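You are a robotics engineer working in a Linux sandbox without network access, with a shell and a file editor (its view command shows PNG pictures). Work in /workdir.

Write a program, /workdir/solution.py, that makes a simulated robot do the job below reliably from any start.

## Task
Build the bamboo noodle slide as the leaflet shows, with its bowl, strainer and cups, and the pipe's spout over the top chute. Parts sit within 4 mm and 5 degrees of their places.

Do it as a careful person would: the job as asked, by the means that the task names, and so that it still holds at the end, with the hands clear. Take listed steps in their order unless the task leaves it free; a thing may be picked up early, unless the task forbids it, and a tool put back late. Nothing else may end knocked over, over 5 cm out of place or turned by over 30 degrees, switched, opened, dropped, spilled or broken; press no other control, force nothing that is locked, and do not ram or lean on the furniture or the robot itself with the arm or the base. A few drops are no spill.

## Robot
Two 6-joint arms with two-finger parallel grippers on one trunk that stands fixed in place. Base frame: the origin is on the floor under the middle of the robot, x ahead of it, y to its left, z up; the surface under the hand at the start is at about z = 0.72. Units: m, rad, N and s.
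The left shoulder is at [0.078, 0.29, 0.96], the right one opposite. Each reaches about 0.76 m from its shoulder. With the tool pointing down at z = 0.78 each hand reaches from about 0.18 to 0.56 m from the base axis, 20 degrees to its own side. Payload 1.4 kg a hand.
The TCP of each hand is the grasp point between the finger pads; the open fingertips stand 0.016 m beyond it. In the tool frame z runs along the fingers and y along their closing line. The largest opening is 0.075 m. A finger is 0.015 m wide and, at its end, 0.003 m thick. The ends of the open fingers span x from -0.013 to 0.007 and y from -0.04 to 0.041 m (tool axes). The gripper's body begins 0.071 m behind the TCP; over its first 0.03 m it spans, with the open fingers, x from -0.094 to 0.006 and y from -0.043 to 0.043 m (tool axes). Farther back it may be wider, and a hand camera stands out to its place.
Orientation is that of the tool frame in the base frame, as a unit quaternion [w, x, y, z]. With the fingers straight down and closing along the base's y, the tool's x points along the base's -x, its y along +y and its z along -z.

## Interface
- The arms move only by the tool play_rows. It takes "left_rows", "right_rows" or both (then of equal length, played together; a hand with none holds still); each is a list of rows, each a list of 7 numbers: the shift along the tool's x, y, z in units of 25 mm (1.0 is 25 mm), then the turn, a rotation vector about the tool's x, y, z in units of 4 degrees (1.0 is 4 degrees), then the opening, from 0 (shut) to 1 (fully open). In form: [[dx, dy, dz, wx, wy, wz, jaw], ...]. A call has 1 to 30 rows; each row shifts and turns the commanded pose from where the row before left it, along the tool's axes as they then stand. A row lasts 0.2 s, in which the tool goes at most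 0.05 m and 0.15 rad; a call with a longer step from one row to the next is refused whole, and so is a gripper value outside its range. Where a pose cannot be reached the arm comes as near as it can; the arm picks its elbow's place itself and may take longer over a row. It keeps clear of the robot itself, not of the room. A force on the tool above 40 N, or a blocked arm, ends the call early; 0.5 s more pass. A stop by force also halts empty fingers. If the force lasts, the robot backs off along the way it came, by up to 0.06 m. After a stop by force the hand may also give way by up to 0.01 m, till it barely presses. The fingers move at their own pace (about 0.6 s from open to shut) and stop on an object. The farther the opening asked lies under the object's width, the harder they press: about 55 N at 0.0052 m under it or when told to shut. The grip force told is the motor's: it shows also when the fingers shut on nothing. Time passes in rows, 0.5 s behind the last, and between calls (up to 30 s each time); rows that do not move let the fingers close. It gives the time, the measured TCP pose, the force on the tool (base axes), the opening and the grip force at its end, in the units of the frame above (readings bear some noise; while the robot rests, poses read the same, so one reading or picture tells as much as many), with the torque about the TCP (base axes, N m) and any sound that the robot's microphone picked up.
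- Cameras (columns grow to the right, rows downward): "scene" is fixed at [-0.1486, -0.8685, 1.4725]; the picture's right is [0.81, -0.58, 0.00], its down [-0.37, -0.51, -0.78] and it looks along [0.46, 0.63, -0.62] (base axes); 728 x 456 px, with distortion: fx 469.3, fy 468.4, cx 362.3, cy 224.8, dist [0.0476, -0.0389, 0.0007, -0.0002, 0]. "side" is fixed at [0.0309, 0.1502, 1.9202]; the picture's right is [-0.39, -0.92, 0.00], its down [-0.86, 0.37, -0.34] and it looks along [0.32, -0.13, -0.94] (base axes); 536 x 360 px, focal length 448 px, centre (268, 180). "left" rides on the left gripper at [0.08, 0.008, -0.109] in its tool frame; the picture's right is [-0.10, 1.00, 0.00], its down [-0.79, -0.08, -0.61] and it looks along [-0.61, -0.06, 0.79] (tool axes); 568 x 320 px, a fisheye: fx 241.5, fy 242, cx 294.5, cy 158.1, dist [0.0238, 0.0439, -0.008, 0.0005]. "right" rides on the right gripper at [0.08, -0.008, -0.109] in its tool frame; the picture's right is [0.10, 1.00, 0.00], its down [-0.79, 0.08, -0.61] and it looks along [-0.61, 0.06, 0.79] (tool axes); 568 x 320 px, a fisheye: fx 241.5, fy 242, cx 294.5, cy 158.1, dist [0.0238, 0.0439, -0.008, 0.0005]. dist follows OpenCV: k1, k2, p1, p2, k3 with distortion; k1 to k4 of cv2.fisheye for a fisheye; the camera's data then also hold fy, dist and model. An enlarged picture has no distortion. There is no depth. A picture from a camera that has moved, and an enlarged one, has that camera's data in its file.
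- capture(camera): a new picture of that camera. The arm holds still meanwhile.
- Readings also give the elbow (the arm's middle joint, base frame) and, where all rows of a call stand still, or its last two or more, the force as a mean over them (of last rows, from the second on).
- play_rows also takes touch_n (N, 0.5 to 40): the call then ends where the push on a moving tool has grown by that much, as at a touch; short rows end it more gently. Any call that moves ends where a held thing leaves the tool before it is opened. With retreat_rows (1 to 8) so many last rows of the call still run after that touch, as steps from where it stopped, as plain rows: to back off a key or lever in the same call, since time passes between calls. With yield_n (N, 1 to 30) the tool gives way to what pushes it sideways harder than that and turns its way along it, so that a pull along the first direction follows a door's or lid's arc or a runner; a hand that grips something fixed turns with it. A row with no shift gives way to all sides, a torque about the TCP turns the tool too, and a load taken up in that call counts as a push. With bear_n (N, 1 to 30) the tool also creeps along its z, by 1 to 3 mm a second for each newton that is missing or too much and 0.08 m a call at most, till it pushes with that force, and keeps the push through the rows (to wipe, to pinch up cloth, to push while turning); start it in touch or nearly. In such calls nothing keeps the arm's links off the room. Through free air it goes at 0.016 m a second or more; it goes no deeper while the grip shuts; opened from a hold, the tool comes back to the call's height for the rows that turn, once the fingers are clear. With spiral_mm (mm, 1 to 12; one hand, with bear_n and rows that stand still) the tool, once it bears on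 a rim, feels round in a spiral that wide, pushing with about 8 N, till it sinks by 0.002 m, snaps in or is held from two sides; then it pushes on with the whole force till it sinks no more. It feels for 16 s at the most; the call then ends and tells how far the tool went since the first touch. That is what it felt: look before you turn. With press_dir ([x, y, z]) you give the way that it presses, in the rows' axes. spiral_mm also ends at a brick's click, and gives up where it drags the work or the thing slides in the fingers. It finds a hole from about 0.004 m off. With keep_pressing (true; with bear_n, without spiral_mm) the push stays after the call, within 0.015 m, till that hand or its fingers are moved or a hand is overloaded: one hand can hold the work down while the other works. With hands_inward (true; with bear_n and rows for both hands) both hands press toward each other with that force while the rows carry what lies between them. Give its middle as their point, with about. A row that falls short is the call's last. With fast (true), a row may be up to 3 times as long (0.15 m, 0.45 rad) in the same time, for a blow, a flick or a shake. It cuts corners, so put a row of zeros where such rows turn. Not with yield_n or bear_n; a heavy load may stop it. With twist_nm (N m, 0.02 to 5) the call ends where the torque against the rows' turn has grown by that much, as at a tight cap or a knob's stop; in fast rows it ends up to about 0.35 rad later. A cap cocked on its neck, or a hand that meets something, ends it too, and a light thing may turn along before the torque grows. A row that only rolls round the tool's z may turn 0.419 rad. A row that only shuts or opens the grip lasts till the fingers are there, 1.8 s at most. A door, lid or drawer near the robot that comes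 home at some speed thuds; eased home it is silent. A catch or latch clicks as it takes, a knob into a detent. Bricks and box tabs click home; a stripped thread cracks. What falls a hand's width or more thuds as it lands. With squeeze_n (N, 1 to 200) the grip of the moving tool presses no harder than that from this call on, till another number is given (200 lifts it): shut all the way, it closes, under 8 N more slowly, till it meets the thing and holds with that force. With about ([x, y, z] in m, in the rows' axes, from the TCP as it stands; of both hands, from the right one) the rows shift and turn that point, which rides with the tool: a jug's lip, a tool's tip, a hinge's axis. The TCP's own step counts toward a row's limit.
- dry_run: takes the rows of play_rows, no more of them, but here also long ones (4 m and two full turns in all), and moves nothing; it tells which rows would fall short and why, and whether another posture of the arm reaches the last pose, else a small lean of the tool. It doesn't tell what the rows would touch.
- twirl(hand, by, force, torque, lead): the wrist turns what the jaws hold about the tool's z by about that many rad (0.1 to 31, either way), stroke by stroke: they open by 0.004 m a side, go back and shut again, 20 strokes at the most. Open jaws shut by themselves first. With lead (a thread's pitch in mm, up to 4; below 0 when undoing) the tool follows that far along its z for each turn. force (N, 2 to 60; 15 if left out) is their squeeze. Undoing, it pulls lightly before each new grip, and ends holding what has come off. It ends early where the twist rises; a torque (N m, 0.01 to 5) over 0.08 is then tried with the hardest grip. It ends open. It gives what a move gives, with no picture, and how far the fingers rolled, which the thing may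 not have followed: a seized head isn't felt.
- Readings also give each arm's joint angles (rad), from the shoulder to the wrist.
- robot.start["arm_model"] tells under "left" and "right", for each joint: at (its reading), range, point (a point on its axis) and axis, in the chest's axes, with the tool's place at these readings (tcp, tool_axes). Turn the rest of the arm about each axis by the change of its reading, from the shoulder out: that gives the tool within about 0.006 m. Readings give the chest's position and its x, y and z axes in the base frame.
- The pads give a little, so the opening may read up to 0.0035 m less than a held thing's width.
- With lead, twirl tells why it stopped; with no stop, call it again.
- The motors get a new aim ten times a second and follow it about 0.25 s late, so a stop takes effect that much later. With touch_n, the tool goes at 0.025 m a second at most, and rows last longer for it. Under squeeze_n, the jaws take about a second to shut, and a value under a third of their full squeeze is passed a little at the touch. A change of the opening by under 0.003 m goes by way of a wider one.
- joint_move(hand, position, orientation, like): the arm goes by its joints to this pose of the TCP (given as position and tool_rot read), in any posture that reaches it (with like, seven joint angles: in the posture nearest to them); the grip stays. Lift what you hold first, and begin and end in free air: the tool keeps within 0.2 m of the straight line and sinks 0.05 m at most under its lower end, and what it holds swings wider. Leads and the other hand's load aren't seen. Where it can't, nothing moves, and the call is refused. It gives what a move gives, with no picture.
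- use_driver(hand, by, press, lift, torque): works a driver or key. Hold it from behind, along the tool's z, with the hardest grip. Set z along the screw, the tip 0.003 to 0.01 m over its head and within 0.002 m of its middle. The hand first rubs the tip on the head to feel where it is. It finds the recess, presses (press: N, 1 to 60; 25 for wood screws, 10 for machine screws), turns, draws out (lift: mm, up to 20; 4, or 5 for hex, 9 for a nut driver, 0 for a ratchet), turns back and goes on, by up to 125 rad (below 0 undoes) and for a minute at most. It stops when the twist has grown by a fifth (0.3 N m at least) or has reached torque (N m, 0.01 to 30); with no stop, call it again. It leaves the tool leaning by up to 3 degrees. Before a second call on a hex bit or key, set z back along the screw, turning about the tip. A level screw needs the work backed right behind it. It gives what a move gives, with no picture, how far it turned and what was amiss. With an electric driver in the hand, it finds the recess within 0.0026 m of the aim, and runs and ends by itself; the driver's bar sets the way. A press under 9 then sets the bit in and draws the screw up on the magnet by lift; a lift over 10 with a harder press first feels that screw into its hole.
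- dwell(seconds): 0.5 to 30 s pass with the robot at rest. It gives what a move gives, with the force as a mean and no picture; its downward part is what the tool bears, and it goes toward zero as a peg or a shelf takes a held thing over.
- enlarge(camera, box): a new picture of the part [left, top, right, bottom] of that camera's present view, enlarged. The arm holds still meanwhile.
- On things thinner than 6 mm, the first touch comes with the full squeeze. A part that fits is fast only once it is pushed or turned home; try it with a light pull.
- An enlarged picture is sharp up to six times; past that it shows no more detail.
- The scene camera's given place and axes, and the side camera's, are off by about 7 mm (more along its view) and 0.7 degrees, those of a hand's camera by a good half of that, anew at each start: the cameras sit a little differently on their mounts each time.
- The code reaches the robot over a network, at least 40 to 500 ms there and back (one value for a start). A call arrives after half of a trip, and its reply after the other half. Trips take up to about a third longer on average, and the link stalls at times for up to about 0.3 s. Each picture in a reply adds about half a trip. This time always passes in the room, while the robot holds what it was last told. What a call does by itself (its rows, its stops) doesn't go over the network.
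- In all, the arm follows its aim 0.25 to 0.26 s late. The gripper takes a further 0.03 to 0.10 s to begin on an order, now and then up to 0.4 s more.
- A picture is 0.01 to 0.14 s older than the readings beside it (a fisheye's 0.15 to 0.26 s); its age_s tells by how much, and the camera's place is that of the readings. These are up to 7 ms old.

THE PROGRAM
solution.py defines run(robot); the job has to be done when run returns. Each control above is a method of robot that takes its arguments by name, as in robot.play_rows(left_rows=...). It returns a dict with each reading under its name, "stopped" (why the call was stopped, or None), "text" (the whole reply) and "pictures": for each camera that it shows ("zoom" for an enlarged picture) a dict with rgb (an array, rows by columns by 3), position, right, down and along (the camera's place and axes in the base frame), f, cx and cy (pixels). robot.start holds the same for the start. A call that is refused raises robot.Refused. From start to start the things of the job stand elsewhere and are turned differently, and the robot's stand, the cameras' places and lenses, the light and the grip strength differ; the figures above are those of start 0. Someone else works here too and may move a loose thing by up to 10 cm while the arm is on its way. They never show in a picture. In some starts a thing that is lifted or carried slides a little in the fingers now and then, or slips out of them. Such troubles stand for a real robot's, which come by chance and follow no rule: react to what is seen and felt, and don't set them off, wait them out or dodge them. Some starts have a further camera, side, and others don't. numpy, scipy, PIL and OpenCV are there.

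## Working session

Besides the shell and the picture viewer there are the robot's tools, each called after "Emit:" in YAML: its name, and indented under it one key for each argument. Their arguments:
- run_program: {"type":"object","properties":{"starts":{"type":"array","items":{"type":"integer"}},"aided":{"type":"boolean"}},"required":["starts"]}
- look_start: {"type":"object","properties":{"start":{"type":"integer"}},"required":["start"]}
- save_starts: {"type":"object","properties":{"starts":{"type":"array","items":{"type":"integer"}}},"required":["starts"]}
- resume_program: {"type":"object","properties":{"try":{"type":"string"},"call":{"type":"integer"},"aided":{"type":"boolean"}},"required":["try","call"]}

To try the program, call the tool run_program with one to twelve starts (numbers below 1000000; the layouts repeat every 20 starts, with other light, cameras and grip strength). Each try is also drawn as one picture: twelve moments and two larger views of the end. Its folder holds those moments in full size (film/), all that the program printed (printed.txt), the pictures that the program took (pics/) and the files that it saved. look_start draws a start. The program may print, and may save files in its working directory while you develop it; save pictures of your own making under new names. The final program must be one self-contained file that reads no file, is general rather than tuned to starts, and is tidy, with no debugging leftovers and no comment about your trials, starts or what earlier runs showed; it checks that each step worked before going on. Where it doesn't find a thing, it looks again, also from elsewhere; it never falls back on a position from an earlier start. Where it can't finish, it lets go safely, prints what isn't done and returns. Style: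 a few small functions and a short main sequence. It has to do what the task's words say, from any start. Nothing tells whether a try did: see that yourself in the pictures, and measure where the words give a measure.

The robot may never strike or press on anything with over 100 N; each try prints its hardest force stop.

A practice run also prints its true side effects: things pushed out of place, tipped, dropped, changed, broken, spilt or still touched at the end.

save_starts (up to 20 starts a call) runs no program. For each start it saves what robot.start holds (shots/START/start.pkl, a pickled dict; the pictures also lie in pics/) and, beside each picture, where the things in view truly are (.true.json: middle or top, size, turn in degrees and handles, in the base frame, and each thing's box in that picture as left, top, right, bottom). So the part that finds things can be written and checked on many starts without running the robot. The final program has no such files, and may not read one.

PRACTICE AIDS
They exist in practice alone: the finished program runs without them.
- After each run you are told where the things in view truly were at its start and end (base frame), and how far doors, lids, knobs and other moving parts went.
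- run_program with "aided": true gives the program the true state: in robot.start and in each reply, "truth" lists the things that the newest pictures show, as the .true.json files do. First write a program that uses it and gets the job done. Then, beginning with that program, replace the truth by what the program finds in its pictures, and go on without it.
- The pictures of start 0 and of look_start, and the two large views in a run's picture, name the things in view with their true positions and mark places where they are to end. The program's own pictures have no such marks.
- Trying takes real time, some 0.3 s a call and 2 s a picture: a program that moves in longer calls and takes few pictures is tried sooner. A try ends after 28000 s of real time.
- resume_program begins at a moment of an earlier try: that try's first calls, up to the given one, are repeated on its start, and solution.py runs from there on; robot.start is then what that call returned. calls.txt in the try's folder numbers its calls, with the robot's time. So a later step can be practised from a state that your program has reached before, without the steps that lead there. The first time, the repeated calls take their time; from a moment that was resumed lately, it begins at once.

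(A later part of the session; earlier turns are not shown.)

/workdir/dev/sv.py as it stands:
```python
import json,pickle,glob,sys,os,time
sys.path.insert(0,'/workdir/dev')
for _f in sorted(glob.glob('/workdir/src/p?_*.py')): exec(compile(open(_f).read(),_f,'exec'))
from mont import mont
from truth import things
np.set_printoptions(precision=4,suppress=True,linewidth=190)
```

```bash
cd /workdir; cat src/pc_hand.py src/pd_job.py; cat dev/rec.py dev/build.sh dev/sum.sh
```

```text
# ---------------------------------------------------------------- picking and placing

# How far a part sinks into its seat from where it may first touch it, and how far aside it may then be.
DEPTHS = {"cup": 0.005, "bowl": 0.005, "strainer": 0.008, "chute": 0.0115, **dict.fromkeys(LENGTHS, 0.016)}
AIMS = {"cup": 0.0014, "bowl": 0.0012, "strainer": 0.002, "chute": 0.002, **dict.fromkeys(LENGTHS, 0.002)}
# How much farther the hand is sent, to press it home; the strainer is let go just above the bowl's rim.
PRESSES = {"cup": 0.002, "bowl": 0.002, "strainer": -0.002, "chute": 0.003, **dict.fromkeys(LENGTHS, 0.003)}
IN_HAND = {hold: np.r_[np.full(3, 0.002), np.radians([5, 4, 8] if width < 0.02 else [2, 4, 3])] for hold, width in WIDTHS.items()}
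NUDGE = spread_of(1, 0, 0, 0.25)
EMPTY = 0.0015


def misfit(thing, goal):
    """A thing's shift and turn from a goal; a round thing's turn about its own axis does not count."""
    off = inv(goal) @ thing.pose
    return unframe(off @ turn(2, -yaw_of(off)) if thing.kind in ROUND else off)


def aside(thing, goal):
    """How far a thing's feet are beside their places."""
    feet = np.outer(CHUTE_FEET if thing.kind == "chute" else [0], X) / 1000
    return norm((apply(thing.pose, feet) - apply(goal, feet))[:, :2], axis=1).max()


def sits(thing, goal, high=0.003):
    """Whether a thing is in its place, and all the way down."""
    off, points = misfit(thing, goal), thing.mesh.cloud(0.01)
    return aside(thing, goal) < 0.004 and norm(off[3:]) < np.radians(3.5) and (apply(frame(off), points) - points)[:, 2].max() < high


def look(bench, arm, things, sure=lambda: True):
    """Learns from the hand's camera, and from others unless that makes sure. Gives whether the first and the last thing show."""
    shares = closer = bench.study({arm.hand: bench.picture(arm.hand)}, things)
    ends = things[0], things[-1]
    if min(shares[thing] for thing in ends) <= FOUND or not sure():
        closer = bench.study(bench.close_ups(things[-1], arm.hand), things)
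    if things[-1].kind == "pipe":
        find_spout(bench, things[-1])
    return min(max(shares[thing], closer[thing]) for thing in ends) > FOUND


def sight(bench, arm, thing):
    """Finds a part that is to be taken in the hand's camera, where it was or close by."""
    view = bench.picture(arm.hand)
    for spread in np.zeros(6), spread_of(10, 0, 0, 5):
        thing.loosen(spread)
        if bench.learn(arm.hand, view, [thing]).get(thing, 0) > FOUND:
            return thing.kind == "pipe" and find_spout(bench, thing)
    thing.lost = True
    raise Setback(f"the {thing.kind} is not where it was")


def ways_held(bench, arm):
    """How the part may sit in the tool's frame, and how unlikely that is: as before, as taken, slid down, or otherwise."""
    held, spread = inv(arm.pose) @ arm.held.pose, IN_HAND[arm.hold]
    yield held, 0
    yield arm.taken @ turn(2, yaw_of(inv(arm.taken) @ held) * (arm.held.kind in ROUND)), 0
    for way in 0.008, 0.016, 0.024:
        yield shift(*-way * arm.pose[2, :3] * [1, 0, 1]) @ held, 0.04
    for slide in bench.dice.normal(0, [2, 1, 2, 1, 2.5, 1], (30, 6)):
        yield frame(slide * spread) @ held, 0.03 + 0.012 * norm(slide)


def find_in_hand(bench, arm, landmarks=()):
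    """Finds how the part sits between the fingers, where it may have slid."""
    thing, tries = arm.held, []
    views = {arm.hand: bench.picture(arm.hand), **bench.close_ups(thing, arm.hand)}
    shares = bench.study(views, landmarks) if landmarks else {}
    before = inv(arm.pose) @ thing.pose
    for held, doubt in ways_held(bench, arm):
        with bench.belief.supposing():
            thing.put(arm.pose @ held, IN_HAND[arm.hold], arm)
            found = [share for name, view in views.items() for share in bench.learn(name, view, [thing]).values()]
        tries.append((np.mean(found or 0) - doubt, held))
        if len(tries) >= 5 and max(score for score, _ in tries) > max(0.6 - 0.02 * len(tries), 0.38):
            break
    thing.put(arm.pose @ max(tries, key=lambda one: one[0])[1], IN_HAND[arm.hold], arm)
    note("in hand", thing, len(views), len(tries), *(round(t[0], 2) for t in tries[:5]), max(t[0] for t in tries))
    if min(bench.study(views, [thing])[thing], shares.get(bench.base, 1)) <= FOUND:
        raise Setback(f"the {thing.kind} or the base does not show where it should be")
    note("slid", unframe(inv(arm.pose) @ thing.pose @ inv(before)))
    if thing.kind == "pipe":
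        find_spout(bench, thing)


def pick(bench, arm, thing, grasp):
    arm.reset(arm.command)
    arm.hold = hold_for(thing.kind, thing.pose)
    arm.opening, width = OPENINGS[arm.hold], WIDTHS[arm.hold]
    travel(bench, arm, arm.solve(thing.pose @ grasp @ shift(z=-BACK_OFF)))
    for tries in range(4):
        sight(bench, arm, thing)
        near = thing.pose @ grasp @ shift(z=-0.028)
        if tries == 3 or (tries and norm((inv(near) @ arm.pose)[:2, 3]) < 0.003):
            break
        arm.run_up(near, -near[:3, 2])
    arm.glide(thing.pose @ grasp)
    note("at grasp", unframe(inv(thing.pose @ grasp) @ arm.pose))
    arm.grip(0)
    if not 0.75 * width - 0.002 < arm.gap < width + 0.007:
        thing.lost = True
        raise Setback(f"the {thing.kind} was not caught")
    arm.held, arm.origin, arm.taken = thing, thing.pose, inv(arm.pose) @ thing.pose
    thing.put(thing.pose, IN_HAND[arm.hold], arm)
    note("gap", arm.gap)
    arm.glide(shift(z=LIFT) @ arm.pose, 0.005)
    find_in_hand(bench, arm)


def tool_for(arm, goal, height):
    """The tool's frame that has the held part this high over a goal."""
    return shift(z=height) @ goal @ inv(arm.held.pose) @ arm.pose


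def carry(bench, arm, goals):
    """Takes the held part over the easiest of some goals, and gives that one. A round part's frame is turned to match it."""
    thing, grasp = arm.held, inv(arm.held.pose) @ arm.pose
    costs, tools = rate(Room(bench), arm, arm.hold, shift(z=0.006) @ goals, grasp[None])
    if not (costs < 2 * HOPELESS).any():
        raise Setback(f"the {thing.kind} sits badly in the hand")
    goal, tool = goals[costs.argmin()], tools[costs.argmin(), 0]
    thing.offset = thing.offset @ turn(2, -yaw_of(inv(goal) @ tool @ inv(grasp)))
    travel(bench, arm, arm.solve(tool_for(arm, goal, LIFT)))
    return goal


def withdraw(arm, opening):
    arm.grip(opening)
    poses = arm.pose @ shift(z=np.linspace(0, -BACK_OFF, 9))
    arm.glide(poses[np.cumprod(arm.slack(arm.solve(poses[1:])) > -0.02).sum()], 0.008)


def release(arm, goal, carrier=None):
    thing, arm.held = arm.held, None
    thing.put(goal @ turn(2, yaw_of(inv(goal) @ thing.pose)), spread_of(2, 2, 2, 2), carrier)
    withdraw(arm, OPENINGS[arm.hold])


def set_down(bench, arm, goals):
    """Puts the held part on the table, to be taken anew."""
    thing, goal = arm.held, carry(bench, arm, goals)
    with contextlib.suppress(Setback):
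        find_in_hand(bench, arm)
    arm.run_up(tool_for(arm, goal, 0.014), Z)
    look(bench, arm, [thing])
    arm.glide(tool_for(arm, goal, -0.003), 0.003)
    note("set", thing, misfit(thing, goal), arm.force)
    release(arm, goal)
    if not look(bench, arm, [thing]):
        thing.lost = True
        raise Setback(f"the {thing.kind} did not stay where it was put")
    note("released", thing, misfit(thing, goal))


def aim(bench, arm, seat):
    """Holds the part just over its seat, by what the cameras show. Gives the shift that makes up for the arm's steady error."""
    thing, trim = arm.held, np.eye(4)
    for tries in range(6):
        arm.run_up(tool_for(arm, seat.pose @ trim, DEPTHS[seat.kind] + (0.008 if tries else 0.011)), Z)
        if not look(bench, arm, [*bench.landmarks(), thing]):
            raise Setback(f"the {seat.kind} or the base does not show where it should be")
        off = misfit(thing, seat.pose)
        note("ran up", thing, off, trim[:2, 3] * 1e3)
        trim[:2, 3] = np.clip(trim[:2, 3] - 0.4 * off[:2], -0.003, 0.003)
        if aside(thing, seat.pose) < AIMS[seat.kind] * (1 + tries / 6) and norm(off[3:]) < np.radians(1.5):
            break
    return trim


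def stir(arm, goal, height):
    """Works a part that has caught on an edge into its seat: presses it down lightly and leads it round in circles."""
    angles, radii = np.arange(30) * np.pi / 4, 0.007 * np.sin(np.linspace(0.2, np.pi, 30))
    arm.follow(arm.reach(shift(radii * np.cos(angles), radii * np.sin(angles)) @ tool_for(arm, goal, height)), press=1.5)


def lower(bench, arm, seat, trim):
    """Sinks the part into its seat. Gives whether it is home."""
    thing, depth, press = arm.held, DEPTHS[seat.kind], PRESSES[seat.kind]

    def home():
        return sits(thing, seat.pose, 0.003 + max(-2 * press, 0))

    first = max(depth - 0.008, -press) if press > 0 else -press
    arm.glide(tool_for(arm, seat.pose @ trim, first), 0.0025)
    note("lowered", thing, misfit(thing, seat.pose), arm.force)
    if press > 0 and misfit(thing, seat.pose)[2] > max(first + 0.003, 0.002):
        stir(arm, seat.pose, depth - 0.003)
        note("stirred", thing, misfit(thing, seat.pose), arm.force)
    if misfit(thing, seat.pose)[2] > max(-press, 0) + 0.001:
        arm.glide(tool_for(arm, seat.pose, -press), 0.003)
        note("pressed", thing, misfit(thing, seat.pose), arm.force)
    thing.loosen(IN_HAND[arm.hold] / 2)
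    bench.base.loosen(NUDGE)
    look(bench, arm, [*bench.landmarks(), thing], sure=home)
    note("seen down", thing, misfit(thing, seat.pose))
    return home()


def insert(bench, arm, seat):
    """Puts the held part into its seat."""
    thing = arm.held
    carry(bench, arm, seat.pose[None])
    for _ in range(4):
        arm.reset(arm.command)
        bench.base.loosen(NUDGE)
        find_in_hand(bench, arm, bench.landmarks())
        if lower(bench, arm, seat, aim(bench, arm, seat)):
            break
        arm.glide(shift(z=DEPTHS[seat.kind] + 0.018 - misfit(thing, seat.pose)[2]) @ arm.pose, 0.004)
    else:
        raise Setback(f"the {seat.kind} does not go into its seat")
    release(arm, seat.pose, bench.base)
    if not look(bench, arm, [*bench.landmarks(), thing], sure=lambda: sits(thing, seat.pose, 0.002)) or not sits(thing, seat.pose):
        raise Setback(f"the {seat.kind} does not sit right")
    note("released", thing, misfit(thing, seat.pose))
    seat.checked = True
    if seat.kind in LENGTHS:
        thing.put(seat.pose @ turn(2, yaw_of(inv(seat.pose) @ thing.pose)), spread_of(0.3, 0.2, 0.2, 1), bench.base)


# ---------------------------------------------------------------- the job

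class Seat:
    """Where a part belongs on the base; the cover is the seat of what rests on that part."""

    def __init__(self, bench, kind, name, offset, cover=None):
        self.bench, self.kind, self.name, self.offset, self.cover = bench, kind, name, offset, cover
        self.checked = False

    @property
    def pose(self):
        return self.bench.base.pose @ self.offset

    @property
    def thing(self):
        """The part that is in the seat, or nearly."""
        return next((thing for thing in self.bench.known(self.kind) if norm(misfit(thing, self.pose)[:3]) < 0.03), None)

    @property
    def filled(self):
        """Once a part has been checked from close by, later views from afar are allowed more error."""
        return not self.bench.base.lost and self.thing is not None and sits(self.thing, self.pose, 0.005 if self.checked else 0.003)

    @property
    def covered(self):
        return self.cover is not None and self.cover.filled


def leaflet_steps(bench):
    """The seats, in the leaflet's order."""
    deck = DECKS["base"][2]
    bowl = spot(RINGS["bowl"][0], deck)
    strainer = Seat(bench, "strainer", "the strainer", bowl @ shift(z=STRAINER_SEAT))
    seats = [Seat(bench, "cup", "a cup", spot(xy, deck)) for xy in RINGS["cup"]]
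    seats += [Seat(bench, "bowl", "the bowl", bowl, strainer), strainer]
    for colour in "red", "yellow", "blue":
        a, b = np.array(SOCKETS[colour])
        offset = spot((a + b) / 2, deck + LENGTHS[colour]) @ turn(2, np.arctan2(*(b - a)[::-1])) @ spot((-np.mean(CHUTE_FEET), 0))
        chute = Seat(bench, "chute", f"the chute on the {colour} posts", offset)
        seats += [*(Seat(bench, colour, f"a {colour} post", spot(xy, deck), chute) for xy in (a, b)), chute]
    return [*seats, Seat(bench, "pipe", "the pipe", spot(SOCKETS["pipe"][0], deck))]


def fill(bench, seats, seat):
    """Takes a part to a seat, or makes a move that prepares for it."""
    placed = [other.thing for other in seats]
    loose = [thing for thing in bench.known() if thing.kind in WIDTHS and thing not in placed]
    things = [seat.thing] if seat.thing else [thing for thing in loose if thing.kind == seat.kind]
    move = best_move(bench, things, shift(z=max(-2 * PRESSES[seat.kind], 0)) @ seat.pose, loose)
    if move.cost > HOPELESS:
        raise Setback(f"no hand can bring {seat.name}")
    note("move", move.thing, move.arm.hand, move.cost, unframe(move.grasp), move.goal is None)
    for arm in bench.arms.values():
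        if arm is not move.arm:
            park(bench, arm)
    try:
        pick(bench, move.arm, move.thing, move.grasp)
        if move.goal is None:
            insert(bench, move.arm, seat)
        else:
            set_down(bench, move.arm, move.goal[None])
    except Setback:
        bench.mishaps[move.arm, move.thing] += not move.thing.lost
        raise


def empty_hands(bench):
    """Sets down what a hand still holds, and takes note of what it has lost."""
    for arm in bench.arms.values():
        thing = arm.held
        if thing and arm.opening == 0:
            arm.grip(0)
        if thing and arm.gap > EMPTY:
            arm.glide(shift(z=0.025) @ arm.pose, 0.004)
            spots = free_spots(bench, Room(bench), thing)
            try:
                set_down(bench, arm, spots)
            finally:
                if arm.held:
                    set_down(bench, arm, arm.origin[None])
        elif thing:
            arm.held, thing.lost = None, True
            thing.put(arm.origin, ROUGH)
        if arm.opening == 0:
            withdraw(arm, min(arm.gap + 0.018, FULL_GAP))


def inspect(bench, seats):
    """Looks the finished slide over, with the hands clear of it."""
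    for arm in bench.arms.values():
        park(bench, arm)
    points, pipe = cloud_of([seat.thing for seat in seats], 0.03)[1:], seats[-1].thing
    things = {seat: seat.thing for seat in seats if not seat.covered}
    for thing in things.values():
        thing.loosen(spread_of(1, 1, 0.7, 0.7))
    views = {name: bench.picture(name, points) for name in bench.cameras}
    bench.study(views, [*bench.landmarks(), *(thing for thing in things.values() if thing is not pipe)])
    for arm in bench.arms.values():
        if find_spout(bench, pipe):
            break
        spout = apply(pipe.pose, MESHES["spout"].cloud(0.02))
        travel(bench, arm, viewpoint(bench, arm, spout, np.ones(len(spout)), ABOVE_ALL)[0], ABOVE_ALL)
        find_spout(bench, pipe)
        park(bench, arm, ABOVE_ALL)
    for seat, thing in things.items():
        if not seat.filled:
            thing.loosen(spread_of(2, 2, 1.5, 1.5))
            bench.study(bench.close_ups(thing), [bench.base, thing])
        thing.lost = missing(bench, views.values(), thing)
        note("final", thing, thing.lost, misfit(thing, seat.pose))
        if not seat.filled:
            raise Setback(f"{seat.name} is out of place")


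def build(bench, seats):
    """Takes stock and works on the first seat that is not filled, again and again, till all are or one will not be."""
    moves, setbacks, seat = collections.Counter(), collections.Counter(), None
    while moves[seat] < 16 and setbacks[seat] < 6:
        try:
            empty_hands(bench)
            take_stock(bench, [seat.thing for seat in seats if seat.covered])
            seat = next((seat for seat in seats if not seat.filled), None)
            if seat is None:
                return inspect(bench, seats)
            moves[seat] += 1
            fill(bench, seats, seat)
        except Setback as reason:
            print("Setback:", reason)
            note("SETBACK", reason)
            setbacks[seat] += 1


def main(robot):
    bench = Bench(robot)
    seats = leaflet_steps(bench)
    with contextlib.suppress(Setback):
        for arm in bench.arms.values():
            arm.travel([arm.joints() - [0, 0.25, 0, 0, 0, 0], PARKED])
    build(bench, seats)
    with contextlib.suppress(Setback):
        empty_hands(bench)
        for arm in bench.arms.values():
            park(bench, arm)
    missing = [seat.name for seat in seats if not seat.filled]
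    print("Not in place: " + ", ".join(missing) if missing else "The slide is built.")




import pickle, time, traceback
class Recorder:
    def __init__(self, robot): self.robot, self.start, self.Refused, self.log = robot, robot.start, robot.Refused, [('start', {}, robot.start)]
    def __getattr__(self, name):
        def call(**k):
            try: r = getattr(self.robot, name)(**k)
            except self.Refused as e: self.log.append((name, k, str(e))); raise
            self.log.append((name, k, r)); return r
        return call
NOTES, REC = [], []
def _show(a):
    if isinstance(a, Thing): return a.kind
    if isinstance(a, np.ndarray) and a.dtype == complex: return str(a.real.round().astype(int))
    if isinstance(a, np.ndarray) and a.shape == (6,): return '[%.1f %.1f %.1f | %.1f %.1f %.1f]' % (*(a[:3] * 1e3), *np.degrees(a[3:]))
    if isinstance(a, np.ndarray): return str(a.round(3 if abs(a).max() < 1 else 1))
    return '%.3g' % a if isinstance(a, (float, np.floating)) else str(a)
def note(*a):
    log = REC[0].log if REC else []
    NOTES.append('%d %.0fs ' % (len(log) - 1, next((r['time'] for _, _, r in log[::-1] if isinstance(r, dict) and 'time' in r), 0)) + ' '.join(map(_show, a)))
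_learn = Bench.learn
def _traced(self, name, view, things):
    shares = _learn(self, name, view, things)
    note('   see', name, *('%s %.2f' % (getattr(t, 'kind', 'hand'), v) for t, v in shares.items()))
    return shares
Bench.learn = _traced
def run(robot):
    rec = Recorder(robot); REC[:] = [rec]; NOTES.clear()
    import os; open('t0.txt','w').write(os.getcwd())
    try: main(rec)
    except Exception: note(traceback.format_exc()); print(traceback.format_exc()[-400:])
    finally: pickle.dump(rec.log, open('log.pkl', 'wb')); open('notes.txt', 'w').write('\n'.join(NOTES) + '\n')
#!/bin/bash
cd /workdir; export LC_ALL=C; cat src/p?_*.py "$@" > solution.py; python -c "import solution" && wc -l solution.py
#!/bin/bash
for d in /workdir/runs/$1_*; do echo "== $d $(stat -c %y $d/t0.txt | cut -c12-19) $(stat -c %y $d/notes.txt | cut -c12-19)"; grep -E "move|SETBACK|Trace|Error|stirred" $d/notes.txt | awk '{if($3=="move") printf "%s:%s%s%s(%.1f) ", $1,substr($4,1,3),toupper(substr($5,1,1)),($NF=="True"?"":">"),$6; else if($3=="stirred") printf "~%s ", $7; else print "\n   " $0}'; echo; done
```

```bash
cd /workdir; dev/build.sh dev/rec.py; rm -rf __pycache__; cd dev; cat t17.py; cat fake.py | head -80; (OMP_NUM_THREADS=1 timeout 550 python t17.py 5 > /tmp/o5.txt 2>&1 &  OMP_NUM_THREADS=1 timeout 550 python t17.py 11 > /tmp/o11.txt 2>&1; wait); tail -5 /tmp/o5.txt /tmp/o11.txt
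```

```text
1876 solution.py
from fake import *
for f in ('m_full.py','rec.py'):
    if os.path.exists(f): exec(compile(open(f).read(),f,'exec'),sys.modules['sv'].__dict__)
import sv
for n in map(int,sys.argv[1:]):
    os.makedirs(f'/tmp/f{n}',exist_ok=True); os.chdir(f'/tmp/f{n}')
    r=Fake(n); t=time.time(); sv.run(r); os.remove('log.pkl'); B=inv(dict(r.parts)['base'])
    print(n,'sim %.0f calls %d pics %d wall %.0f'%(r.time,r.calls,r.pics,time.time()-t),[e for e in r.events if e[0]=='TOUCH'],flush=True)
"""kinematic stand-in for the robot, for offline logic tests"""
from t9 import *
class Fake:
    class Refused(Exception): pass
    def __init__(s,n,seed=0):
        s.rng=g=np.random.default_rng(n+seed); s.start=st=Dummy(n).start; s.time=0; s.calls=0; s.pics=0; s.events=[]
        s.parts=[[k,T] for k,T in true_poses(things(n))]; B=[T for k,T in s.parts if k=='base'][0]
        s.parts.append(['leaflet',shift(B[0,3]+.17+g.uniform(0,.04),B[1,3]+g.uniform(-.05,.1),TABLE)@turn(2,-np.pi/2)])
        s.A={}
        for h in SIDE:
            T=np.eye(4); T[:3,3]=st[h+'_position']; T[:3,:3]=Rotation.from_quat(np.roll(st[h+'_tool_rot'],-1)).as_matrix(); q=inverse(h,T); S=shift(.06,.3*SIDE[h],.96)
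            s.A[h]=dict(cmd=T,q=q,c=q.copy(),off=g.normal(0,1,6)*[.008,.015,.015,.035,.025,.025],base=S@frame(g.normal(0,1,6)*spread_of(7,4,.4,.4))@inv(S),nominal=inv(T)@camera_frame(st['pictures'][h]),mount=inv(T)@camera_frame(st['pictures'][h])@frame(g.normal(0,1,6)*spread_of(2,2,.3,.3)),
                dead=g.uniform(.9,1.1,(2,6)),link=q.copy(),gap=.075,held=None,play=np.zeros(6))
        s.fixed={c:camera_frame(p)@frame(g.normal(0,1,6)*spread_of(5,5,.4,.4)) for c,p in st['pictures'].items() if c not in SIDE}
        s.start=dict(st,pictures={c:s.capture(c)['pictures'][c] for c in st['pictures']})
    def frames(s,h):
        a=s.A[h]; return a['base']@np.array(links(h,a['link']+a['off']+a['play']))
    def reply(s):
        r=dict(stopped=None,time=s.time,text='')
        for h,a in s.A.items():
            T=forward(h,a['q']); r.update({h+'_position':T[:3,3].round(4),h+'_tool_rot':np.roll(Rotation.from_matrix(T[:3,:3]).as_quat(),1).round(3),h+'_joint angles':np.insert(a['q'],2,0).round(3),h+'_finger_gap':a['gap'],h+'_contact_force':[0,0,0],h+'_grip_force':0})
        return r
    def jaws(s,h,gap):
        a=s.A[h]; T=s.frames(h)[5]
        if a['held'] is not None:
            if gap<=a['gap']: return
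            p=a['held'][0]; a['held']=None; s.events.append(('release',p[0],h,p[1][:3,3].round(4),round(float(np.degrees(np.arccos(min(p[1][2,2],1)))),1)))
            if p[0]=='strainer':
                for k,T in s.parts:
                    if k=='bowl' and norm((T-p[1])[:2,3])<.01: p[1]=T@shift(z=STRAINER_SEAT)
            if p[1][2,2]>.99: p[1]=shift(*p[1][:3,3])@turn(2,yaw_of(p[1]))
        elif gap<a['gap']:
            for p in s.parts:
                P=apply(inv(T)@p[1],MESHES[p[0]].cloud(.002)); P=P[(abs(P[:,1])<a['gap']/2+.001)&(P[:,2]<.016)&(P[:,2]>-.012)&(P[:,0]<.006)&(P[:,0]>-.015)]
                if len(P) and np.ptp(P[:,1])>gap:
                    a['gap']=float(np.ptp(P[:,1])); mid=(P[:,1].max()+P[:,1].min())/2
                    a['held']=(p,shift(0,-mid,0)@inv(T)@p[1]); s.events.append(('grasp',p[0],h,round(mid*1e3,1),round(a['gap']*1e3,1))); return
        a['gap']=gap
    def play_rows(s,left_rows=None,right_rows=None,**k):
        h,rows=('left',left_rows) if left_rows is not None else ('right',right_rows); a=s.A[h]; s.calls+=1; s.time+=.7+.2*len(rows); assert len(rows)<=30; worst=(9,)
        for r in np.array(rows):
            d=r[:6]*ROW_UNITS; assert norm(d[:3])<=.05 and norm(d[3:])<=.15
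            a['cmd']=a['cmd']@frame(d); a['c']=inverse(h,a['cmd']); assert (a['c']>JOINT_LOW).all() and (a['c']<JOINT_HIGH).all(),a['c']
            own=weight_torques(h,a["q"],MASSES); load=0 if a['held'] is None else weight_torques(h,a['q'],[(5,apply(a['held'][1],MESHES[a['held'][0][0]].centre).mean(0),PAYLOADS[a['held'][0][0]])]); c=a['c']+SOFTNESS*(.032*own+load)
            dd=a["dead"]*s.rng.uniform(.9,1.1,6)*(FRICTION[0]+FRICTION[1]*abs(own)); q=np.where((c-a['q']>dd[0]+.002)|(a['q']-c>dd[1]+.002),np.clip(a['q'],c-dd[0],c+dd[1]),a['q']); a['link']=np.clip(a['link'],q-BACKLASH,q+BACKLASH); m=np.exp(-abs(q-a['q']).max()/.2); a['play']=m*a['play']+np.sqrt(1-m*m)*s.rng.normal(0,.6,6)*PLAY; a['q']=q
            s.jaws(h,r[6]*.075); F=s.frames(h)
            if a['held'] is not None: a['held'][0][1]=F[5]@a['held'][1]
            G=[*LIMB_BALLS,(5,hand_balls(round(a['gap']*1e3)))]; C=np.concatenate([apply(F[l],b[:,:3]) for l,b in G]); R=np.concatenate([b[:,3] for l,b in G])
            for p in s.parts:
                if a['held'] is None or p is not a['held'][0]:
                    near=C[norm(C-p[1][:3,3],axis=1)<.4]
                    if len(near): worst=min(worst,((TREES[p[0]].query(apply(inv(p[1]),C),distance_upper_bound=.05)[0]-R).min(),p[0]))
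            worst=min(worst,((C[:,2]-R).min()-TABLE,'table'))
        if worst[0]<0.0005: s.events.append(('TOUCH',h,worst[1],round(worst[0]*1e3,1)))
        return s.reply()
    def joint_move(s,hand,position,orientation,like):
        T=shift(*position); T[:3,:3]=Rotation.from_quat(np.roll(orientation,-1)).as_matrix(); s.A[hand]['cmd']=T; return s.reply()
    def render(s,c,p):
        s.pics+=1; s.time+=.2; pose=s.fixed[c] if c in s.fixed else s.frames(c)[5]@s.A[c]['mount']; bl=[]
        for h in SIDE: F=s.frames(h); bl+=[Solid(hand_mesh(round(s.A[h]['gap']*2000)/2),F[5])]+[Solid(m,F[l]) for l,m in LIMB_MESHES]
        big=dict(p,rgb=np.zeros((p['rgb'].shape[0]*2,p['rgb'].shape[1]*2,3),'u1'),f=p['f']*2,fy=p.get('fy',p['f'])*2,cx=p['cx']*2+.5,cy=p['cy']*2+.5)
        sk=Sketch(View(big,pose,bl),[Solid(MESHES[k],T) for k,T in s.parts]); im=cv2.resize(sk.colour.astype('f4')[sk.faces],None,fx=.5,fy=.5,interpolation=cv2.INTER_AREA)
        if c in SIDE: C=forward(c,s.A[c]['q'])@s.A[c]['nominal']; p=dict(p,position=C[:3,3],right=C[:3,0],down=C[:3,1],along=C[:3,2])
        return dict(p,rgb=np.clip(im*[.8,.9,1]+s.rng.normal(0,2,im.shape),0,255).astype('u1'))
    def capture(s,camera): return dict(pictures={camera:s.render(camera,s.start['pictures'][camera])})
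    def enlarge(s,camera,box):
        p=s.start['pictures'][camera]; b=np.array(box).reshape(2,2); u=(b-[p['cx'],p['cy']])/p['f']; size=np.array(p['rgb'].shape[1::-1])
        if camera in SIDE:
            size=np.array([568,568]); m=u.mean(0); r=norm(m); k=np.tan(min(r,1.1))/max(r,1e-6); u=m*k+(u-m)*k*k
        f=(size/np.ptp(u,axis=0)).min(); c=size/2-u.mean(0)*f
        return dict(pictures=dict(zoom=s.render(camera,dict({k:p[k] for k in('position','right','down','along')},rgb=np.zeros((size[1],size[0],3)),f=f,cx=c[0],cy=c[1]))))
TREES={k:cKDTree(m.cloud(.002)) for k,m in MESHES.items()}tail: option used in invalid context -- 5
```

```bash
cat /tmp/o5.txt /tmp/o11.txt; grep -E "final|SETBACK" /tmp/f5/notes.txt /tmp/f11/notes.txt
```

```text
The slide is built.
5 sim 654 calls 199 pics 276 wall 206 []
Setback: the left arm has no free way
The slide is built.
11 sim 667 calls 208 pics 330 wall 222 []
/tmp/f5/notes.txt:500 653s final cup False [-0.5 1.2 0.8 | -0.0 0.2 0.0]
/tmp/f5/notes.txt:500 653s final cup False [0.6 -0.8 -1.6 | -0.2 0.3 -0.0]
/tmp/f5/notes.txt:500 653s final strainer False [-0.8 0.9 -0.6 | -0.1 -0.0 0.0]
/tmp/f5/notes.txt:500 653s final chute False [0.7 -0.6 -2.6 | -0.1 0.0 -0.3]
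/tmp/f5/notes.txt:500 653s final chute False [-0.3 -0.0 -1.7 | -0.2 -0.0 0.1]
/tmp/f5/notes.txt:500 653s final chute False [1.5 -0.3 0.2 | 0.0 0.0 0.2]
/tmp/f5/notes.txt:500 653s final pipe False [0.3 2.2 -2.0 | 0.0 0.0 0.0]
/tmp/f11/notes.txt:478 602s SETBACK the left arm has no free way
/tmp/f11/notes.txt:564 665s final cup False [-0.7 -1.5 -1.7 | -0.1 0.1 0.0]
/tmp/f11/notes.txt:564 665s final cup False [-0.4 0.4 -1.1 | 0.0 0.3 0.0]
/tmp/f11/notes.txt:564 665s final strainer False [-1.0 -0.6 -1.1 | 0.0 0.2 -0.0]
/tmp/f11/notes.txt:564 665s final chute False [-0.4 0.4 0.1 | 0.0 0.1 -0.1]
/tmp/f11/notes.txt:564 665s final chute False [0.0 -1.0 -2.4 | -0.2 -0.1 0.2]
/tmp/f11/notes.txt:564 665s final chute False [-0.8 0.2 -0.9 | 0.2 0.1 0.2]
/tmp/f11/notes.txt:564 665s final pipe False [0.7 0.1 -4.5 | 0.1 0.0 -0.1]
```

```bash
grep -v " see " /tmp/f11/notes.txt | tail -60 | head -45
```

```text
352 473s gap 0.0238
356 476s in hand blue 3 5 0.95 0.95 0.89 0.38 0.34 0.95
356 476s slid [-1.4 0.2 0.2 | -0.4 -0.3 -0.3]
362 485s in hand blue 3 5 0.94 0.94 0.87 0.35 0.32 0.943
362 485s slid [0.1 -0.0 0.4 | -0.2 0.7 0.1]
364 488s ran up blue [-0.1 -1.2 26.2 | -0.3 0.0 -0.0] [0. 0.]
365 491s lowered blue [0.1 0.9 7.6 | 0.1 -0.1 0.0] [0 0 0]
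366 493s pressed blue [0.7 -0.8 -4.2 | -0.1 -0.1 -0.0] [0 0 0]
367 493s seen down blue [-0.4 0.5 -4.1 | 0.2 -0.1 -0.0]
370 497s released blue [0.2 0.2 -3.2 | 0.3 0.1 0.0]
374 497s move chute left 4.5 [-54.7 2.5 43.1 | 16.4 142.4 42.9] True
381 512s at grasp [1.1 -0.4 0.3 | -0.0 0.1 0.1]
382 513s gap 0.042
386 516s in hand chute 3 5 0.98 0.98 0.94 0.93 0.19 0.983
386 516s slid [-0.4 -1.1 0.3 | -0.3 0.0 0.1]
392 524s in hand chute 3 5 0.97 0.96 0.91 0.3 0.2 0.968
392 524s slid [0.1 -0.1 -0.4 | 0.0 -0.0 -0.0]
394 527s ran up chute [-0.2 0.7 23.2 | 0.2 -0.0 -0.0] [0. 0.]
395 530s lowered chute [-0.3 0.5 4.6 | 0.2 -0.0 -0.0] [0 0 0]
396 532s pressed chute [-0.1 0.9 -1.2 | 0.3 -0.1 -0.0] [0 0 0]
397 532s seen down chute [0.2 0.3 -1.3 | 0.2 -0.1 0.1]
400 536s released chute [-0.4 0.2 -0.2 | 0.1 0.1 0.2]
404 536s move pipe right 5.61 [3.2 0.0 200.6 | 170.3 -0.0 -58.2] False
419 552s at grasp [-0.3 -0.3 0.3 | -0.1 -0.0 -0.1]
420 553s gap 0.0239
424 555s in hand pipe 3 5 0.96 0.96 0.9 0.42 0.4 0.961
424 555s slid [0.4 -0.3 0.6 | -0.0 -0.1 -0.3]
432 562s in hand pipe 3 5 0.94 0.93 0.87 0.32 0.29 0.943
432 562s slid [-0.2 0.0 0.4 | -0.1 0.2 -0.1]
437 569s set pipe [-1.1 0.6 -2.4 | 0.1 0.2 -0.0] [0 0 0]
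443 573s released pipe [-1.3 0.1 -1.9 | -0.0 0.0 0.1]
447 573s move pipe left 2.07 [-2.8 -2.3 163.2 | -34.2 96.1 28.4] True
470 598s at grasp [3.2 -0.3 0.0 | 0.0 0.3 -0.1]
471 599s gap 0.024
475 602s in hand pipe 3 5 0.97 0.97 0.89 0.39 0.39 0.975
475 602s slid [0.5 -0.3 -0.0 | 0.4 0.2 0.2]
478 602s SETBACK the left arm has no free way
484 609s in hand pipe 3 5 0.96 0.96 0.82 0.78 0.38 0.96
484 609s slid [-0.2 0.0 0.5 | -0.2 -0.1 -0.1]
493 616s set pipe [0.4 -0.8 -4.6 | 0.0 0.1 -0.3] [0 0 0]
500 620s released pipe [0.3 -0.5 -4.3 | -0.0 0.1 -0.1]
504 620s move pipe left 3.06 [-1.9 -1.3 124.8 | -29.6 98.0 24.3] True
517 631s at grasp [1.3 1.7 -0.4 | -0.2 0.2 -0.1]
518 632s gap 0.0238
522 635s in hand pipe 3 5 0.93 0.93 0.77 0.42 0.38 0.929
```

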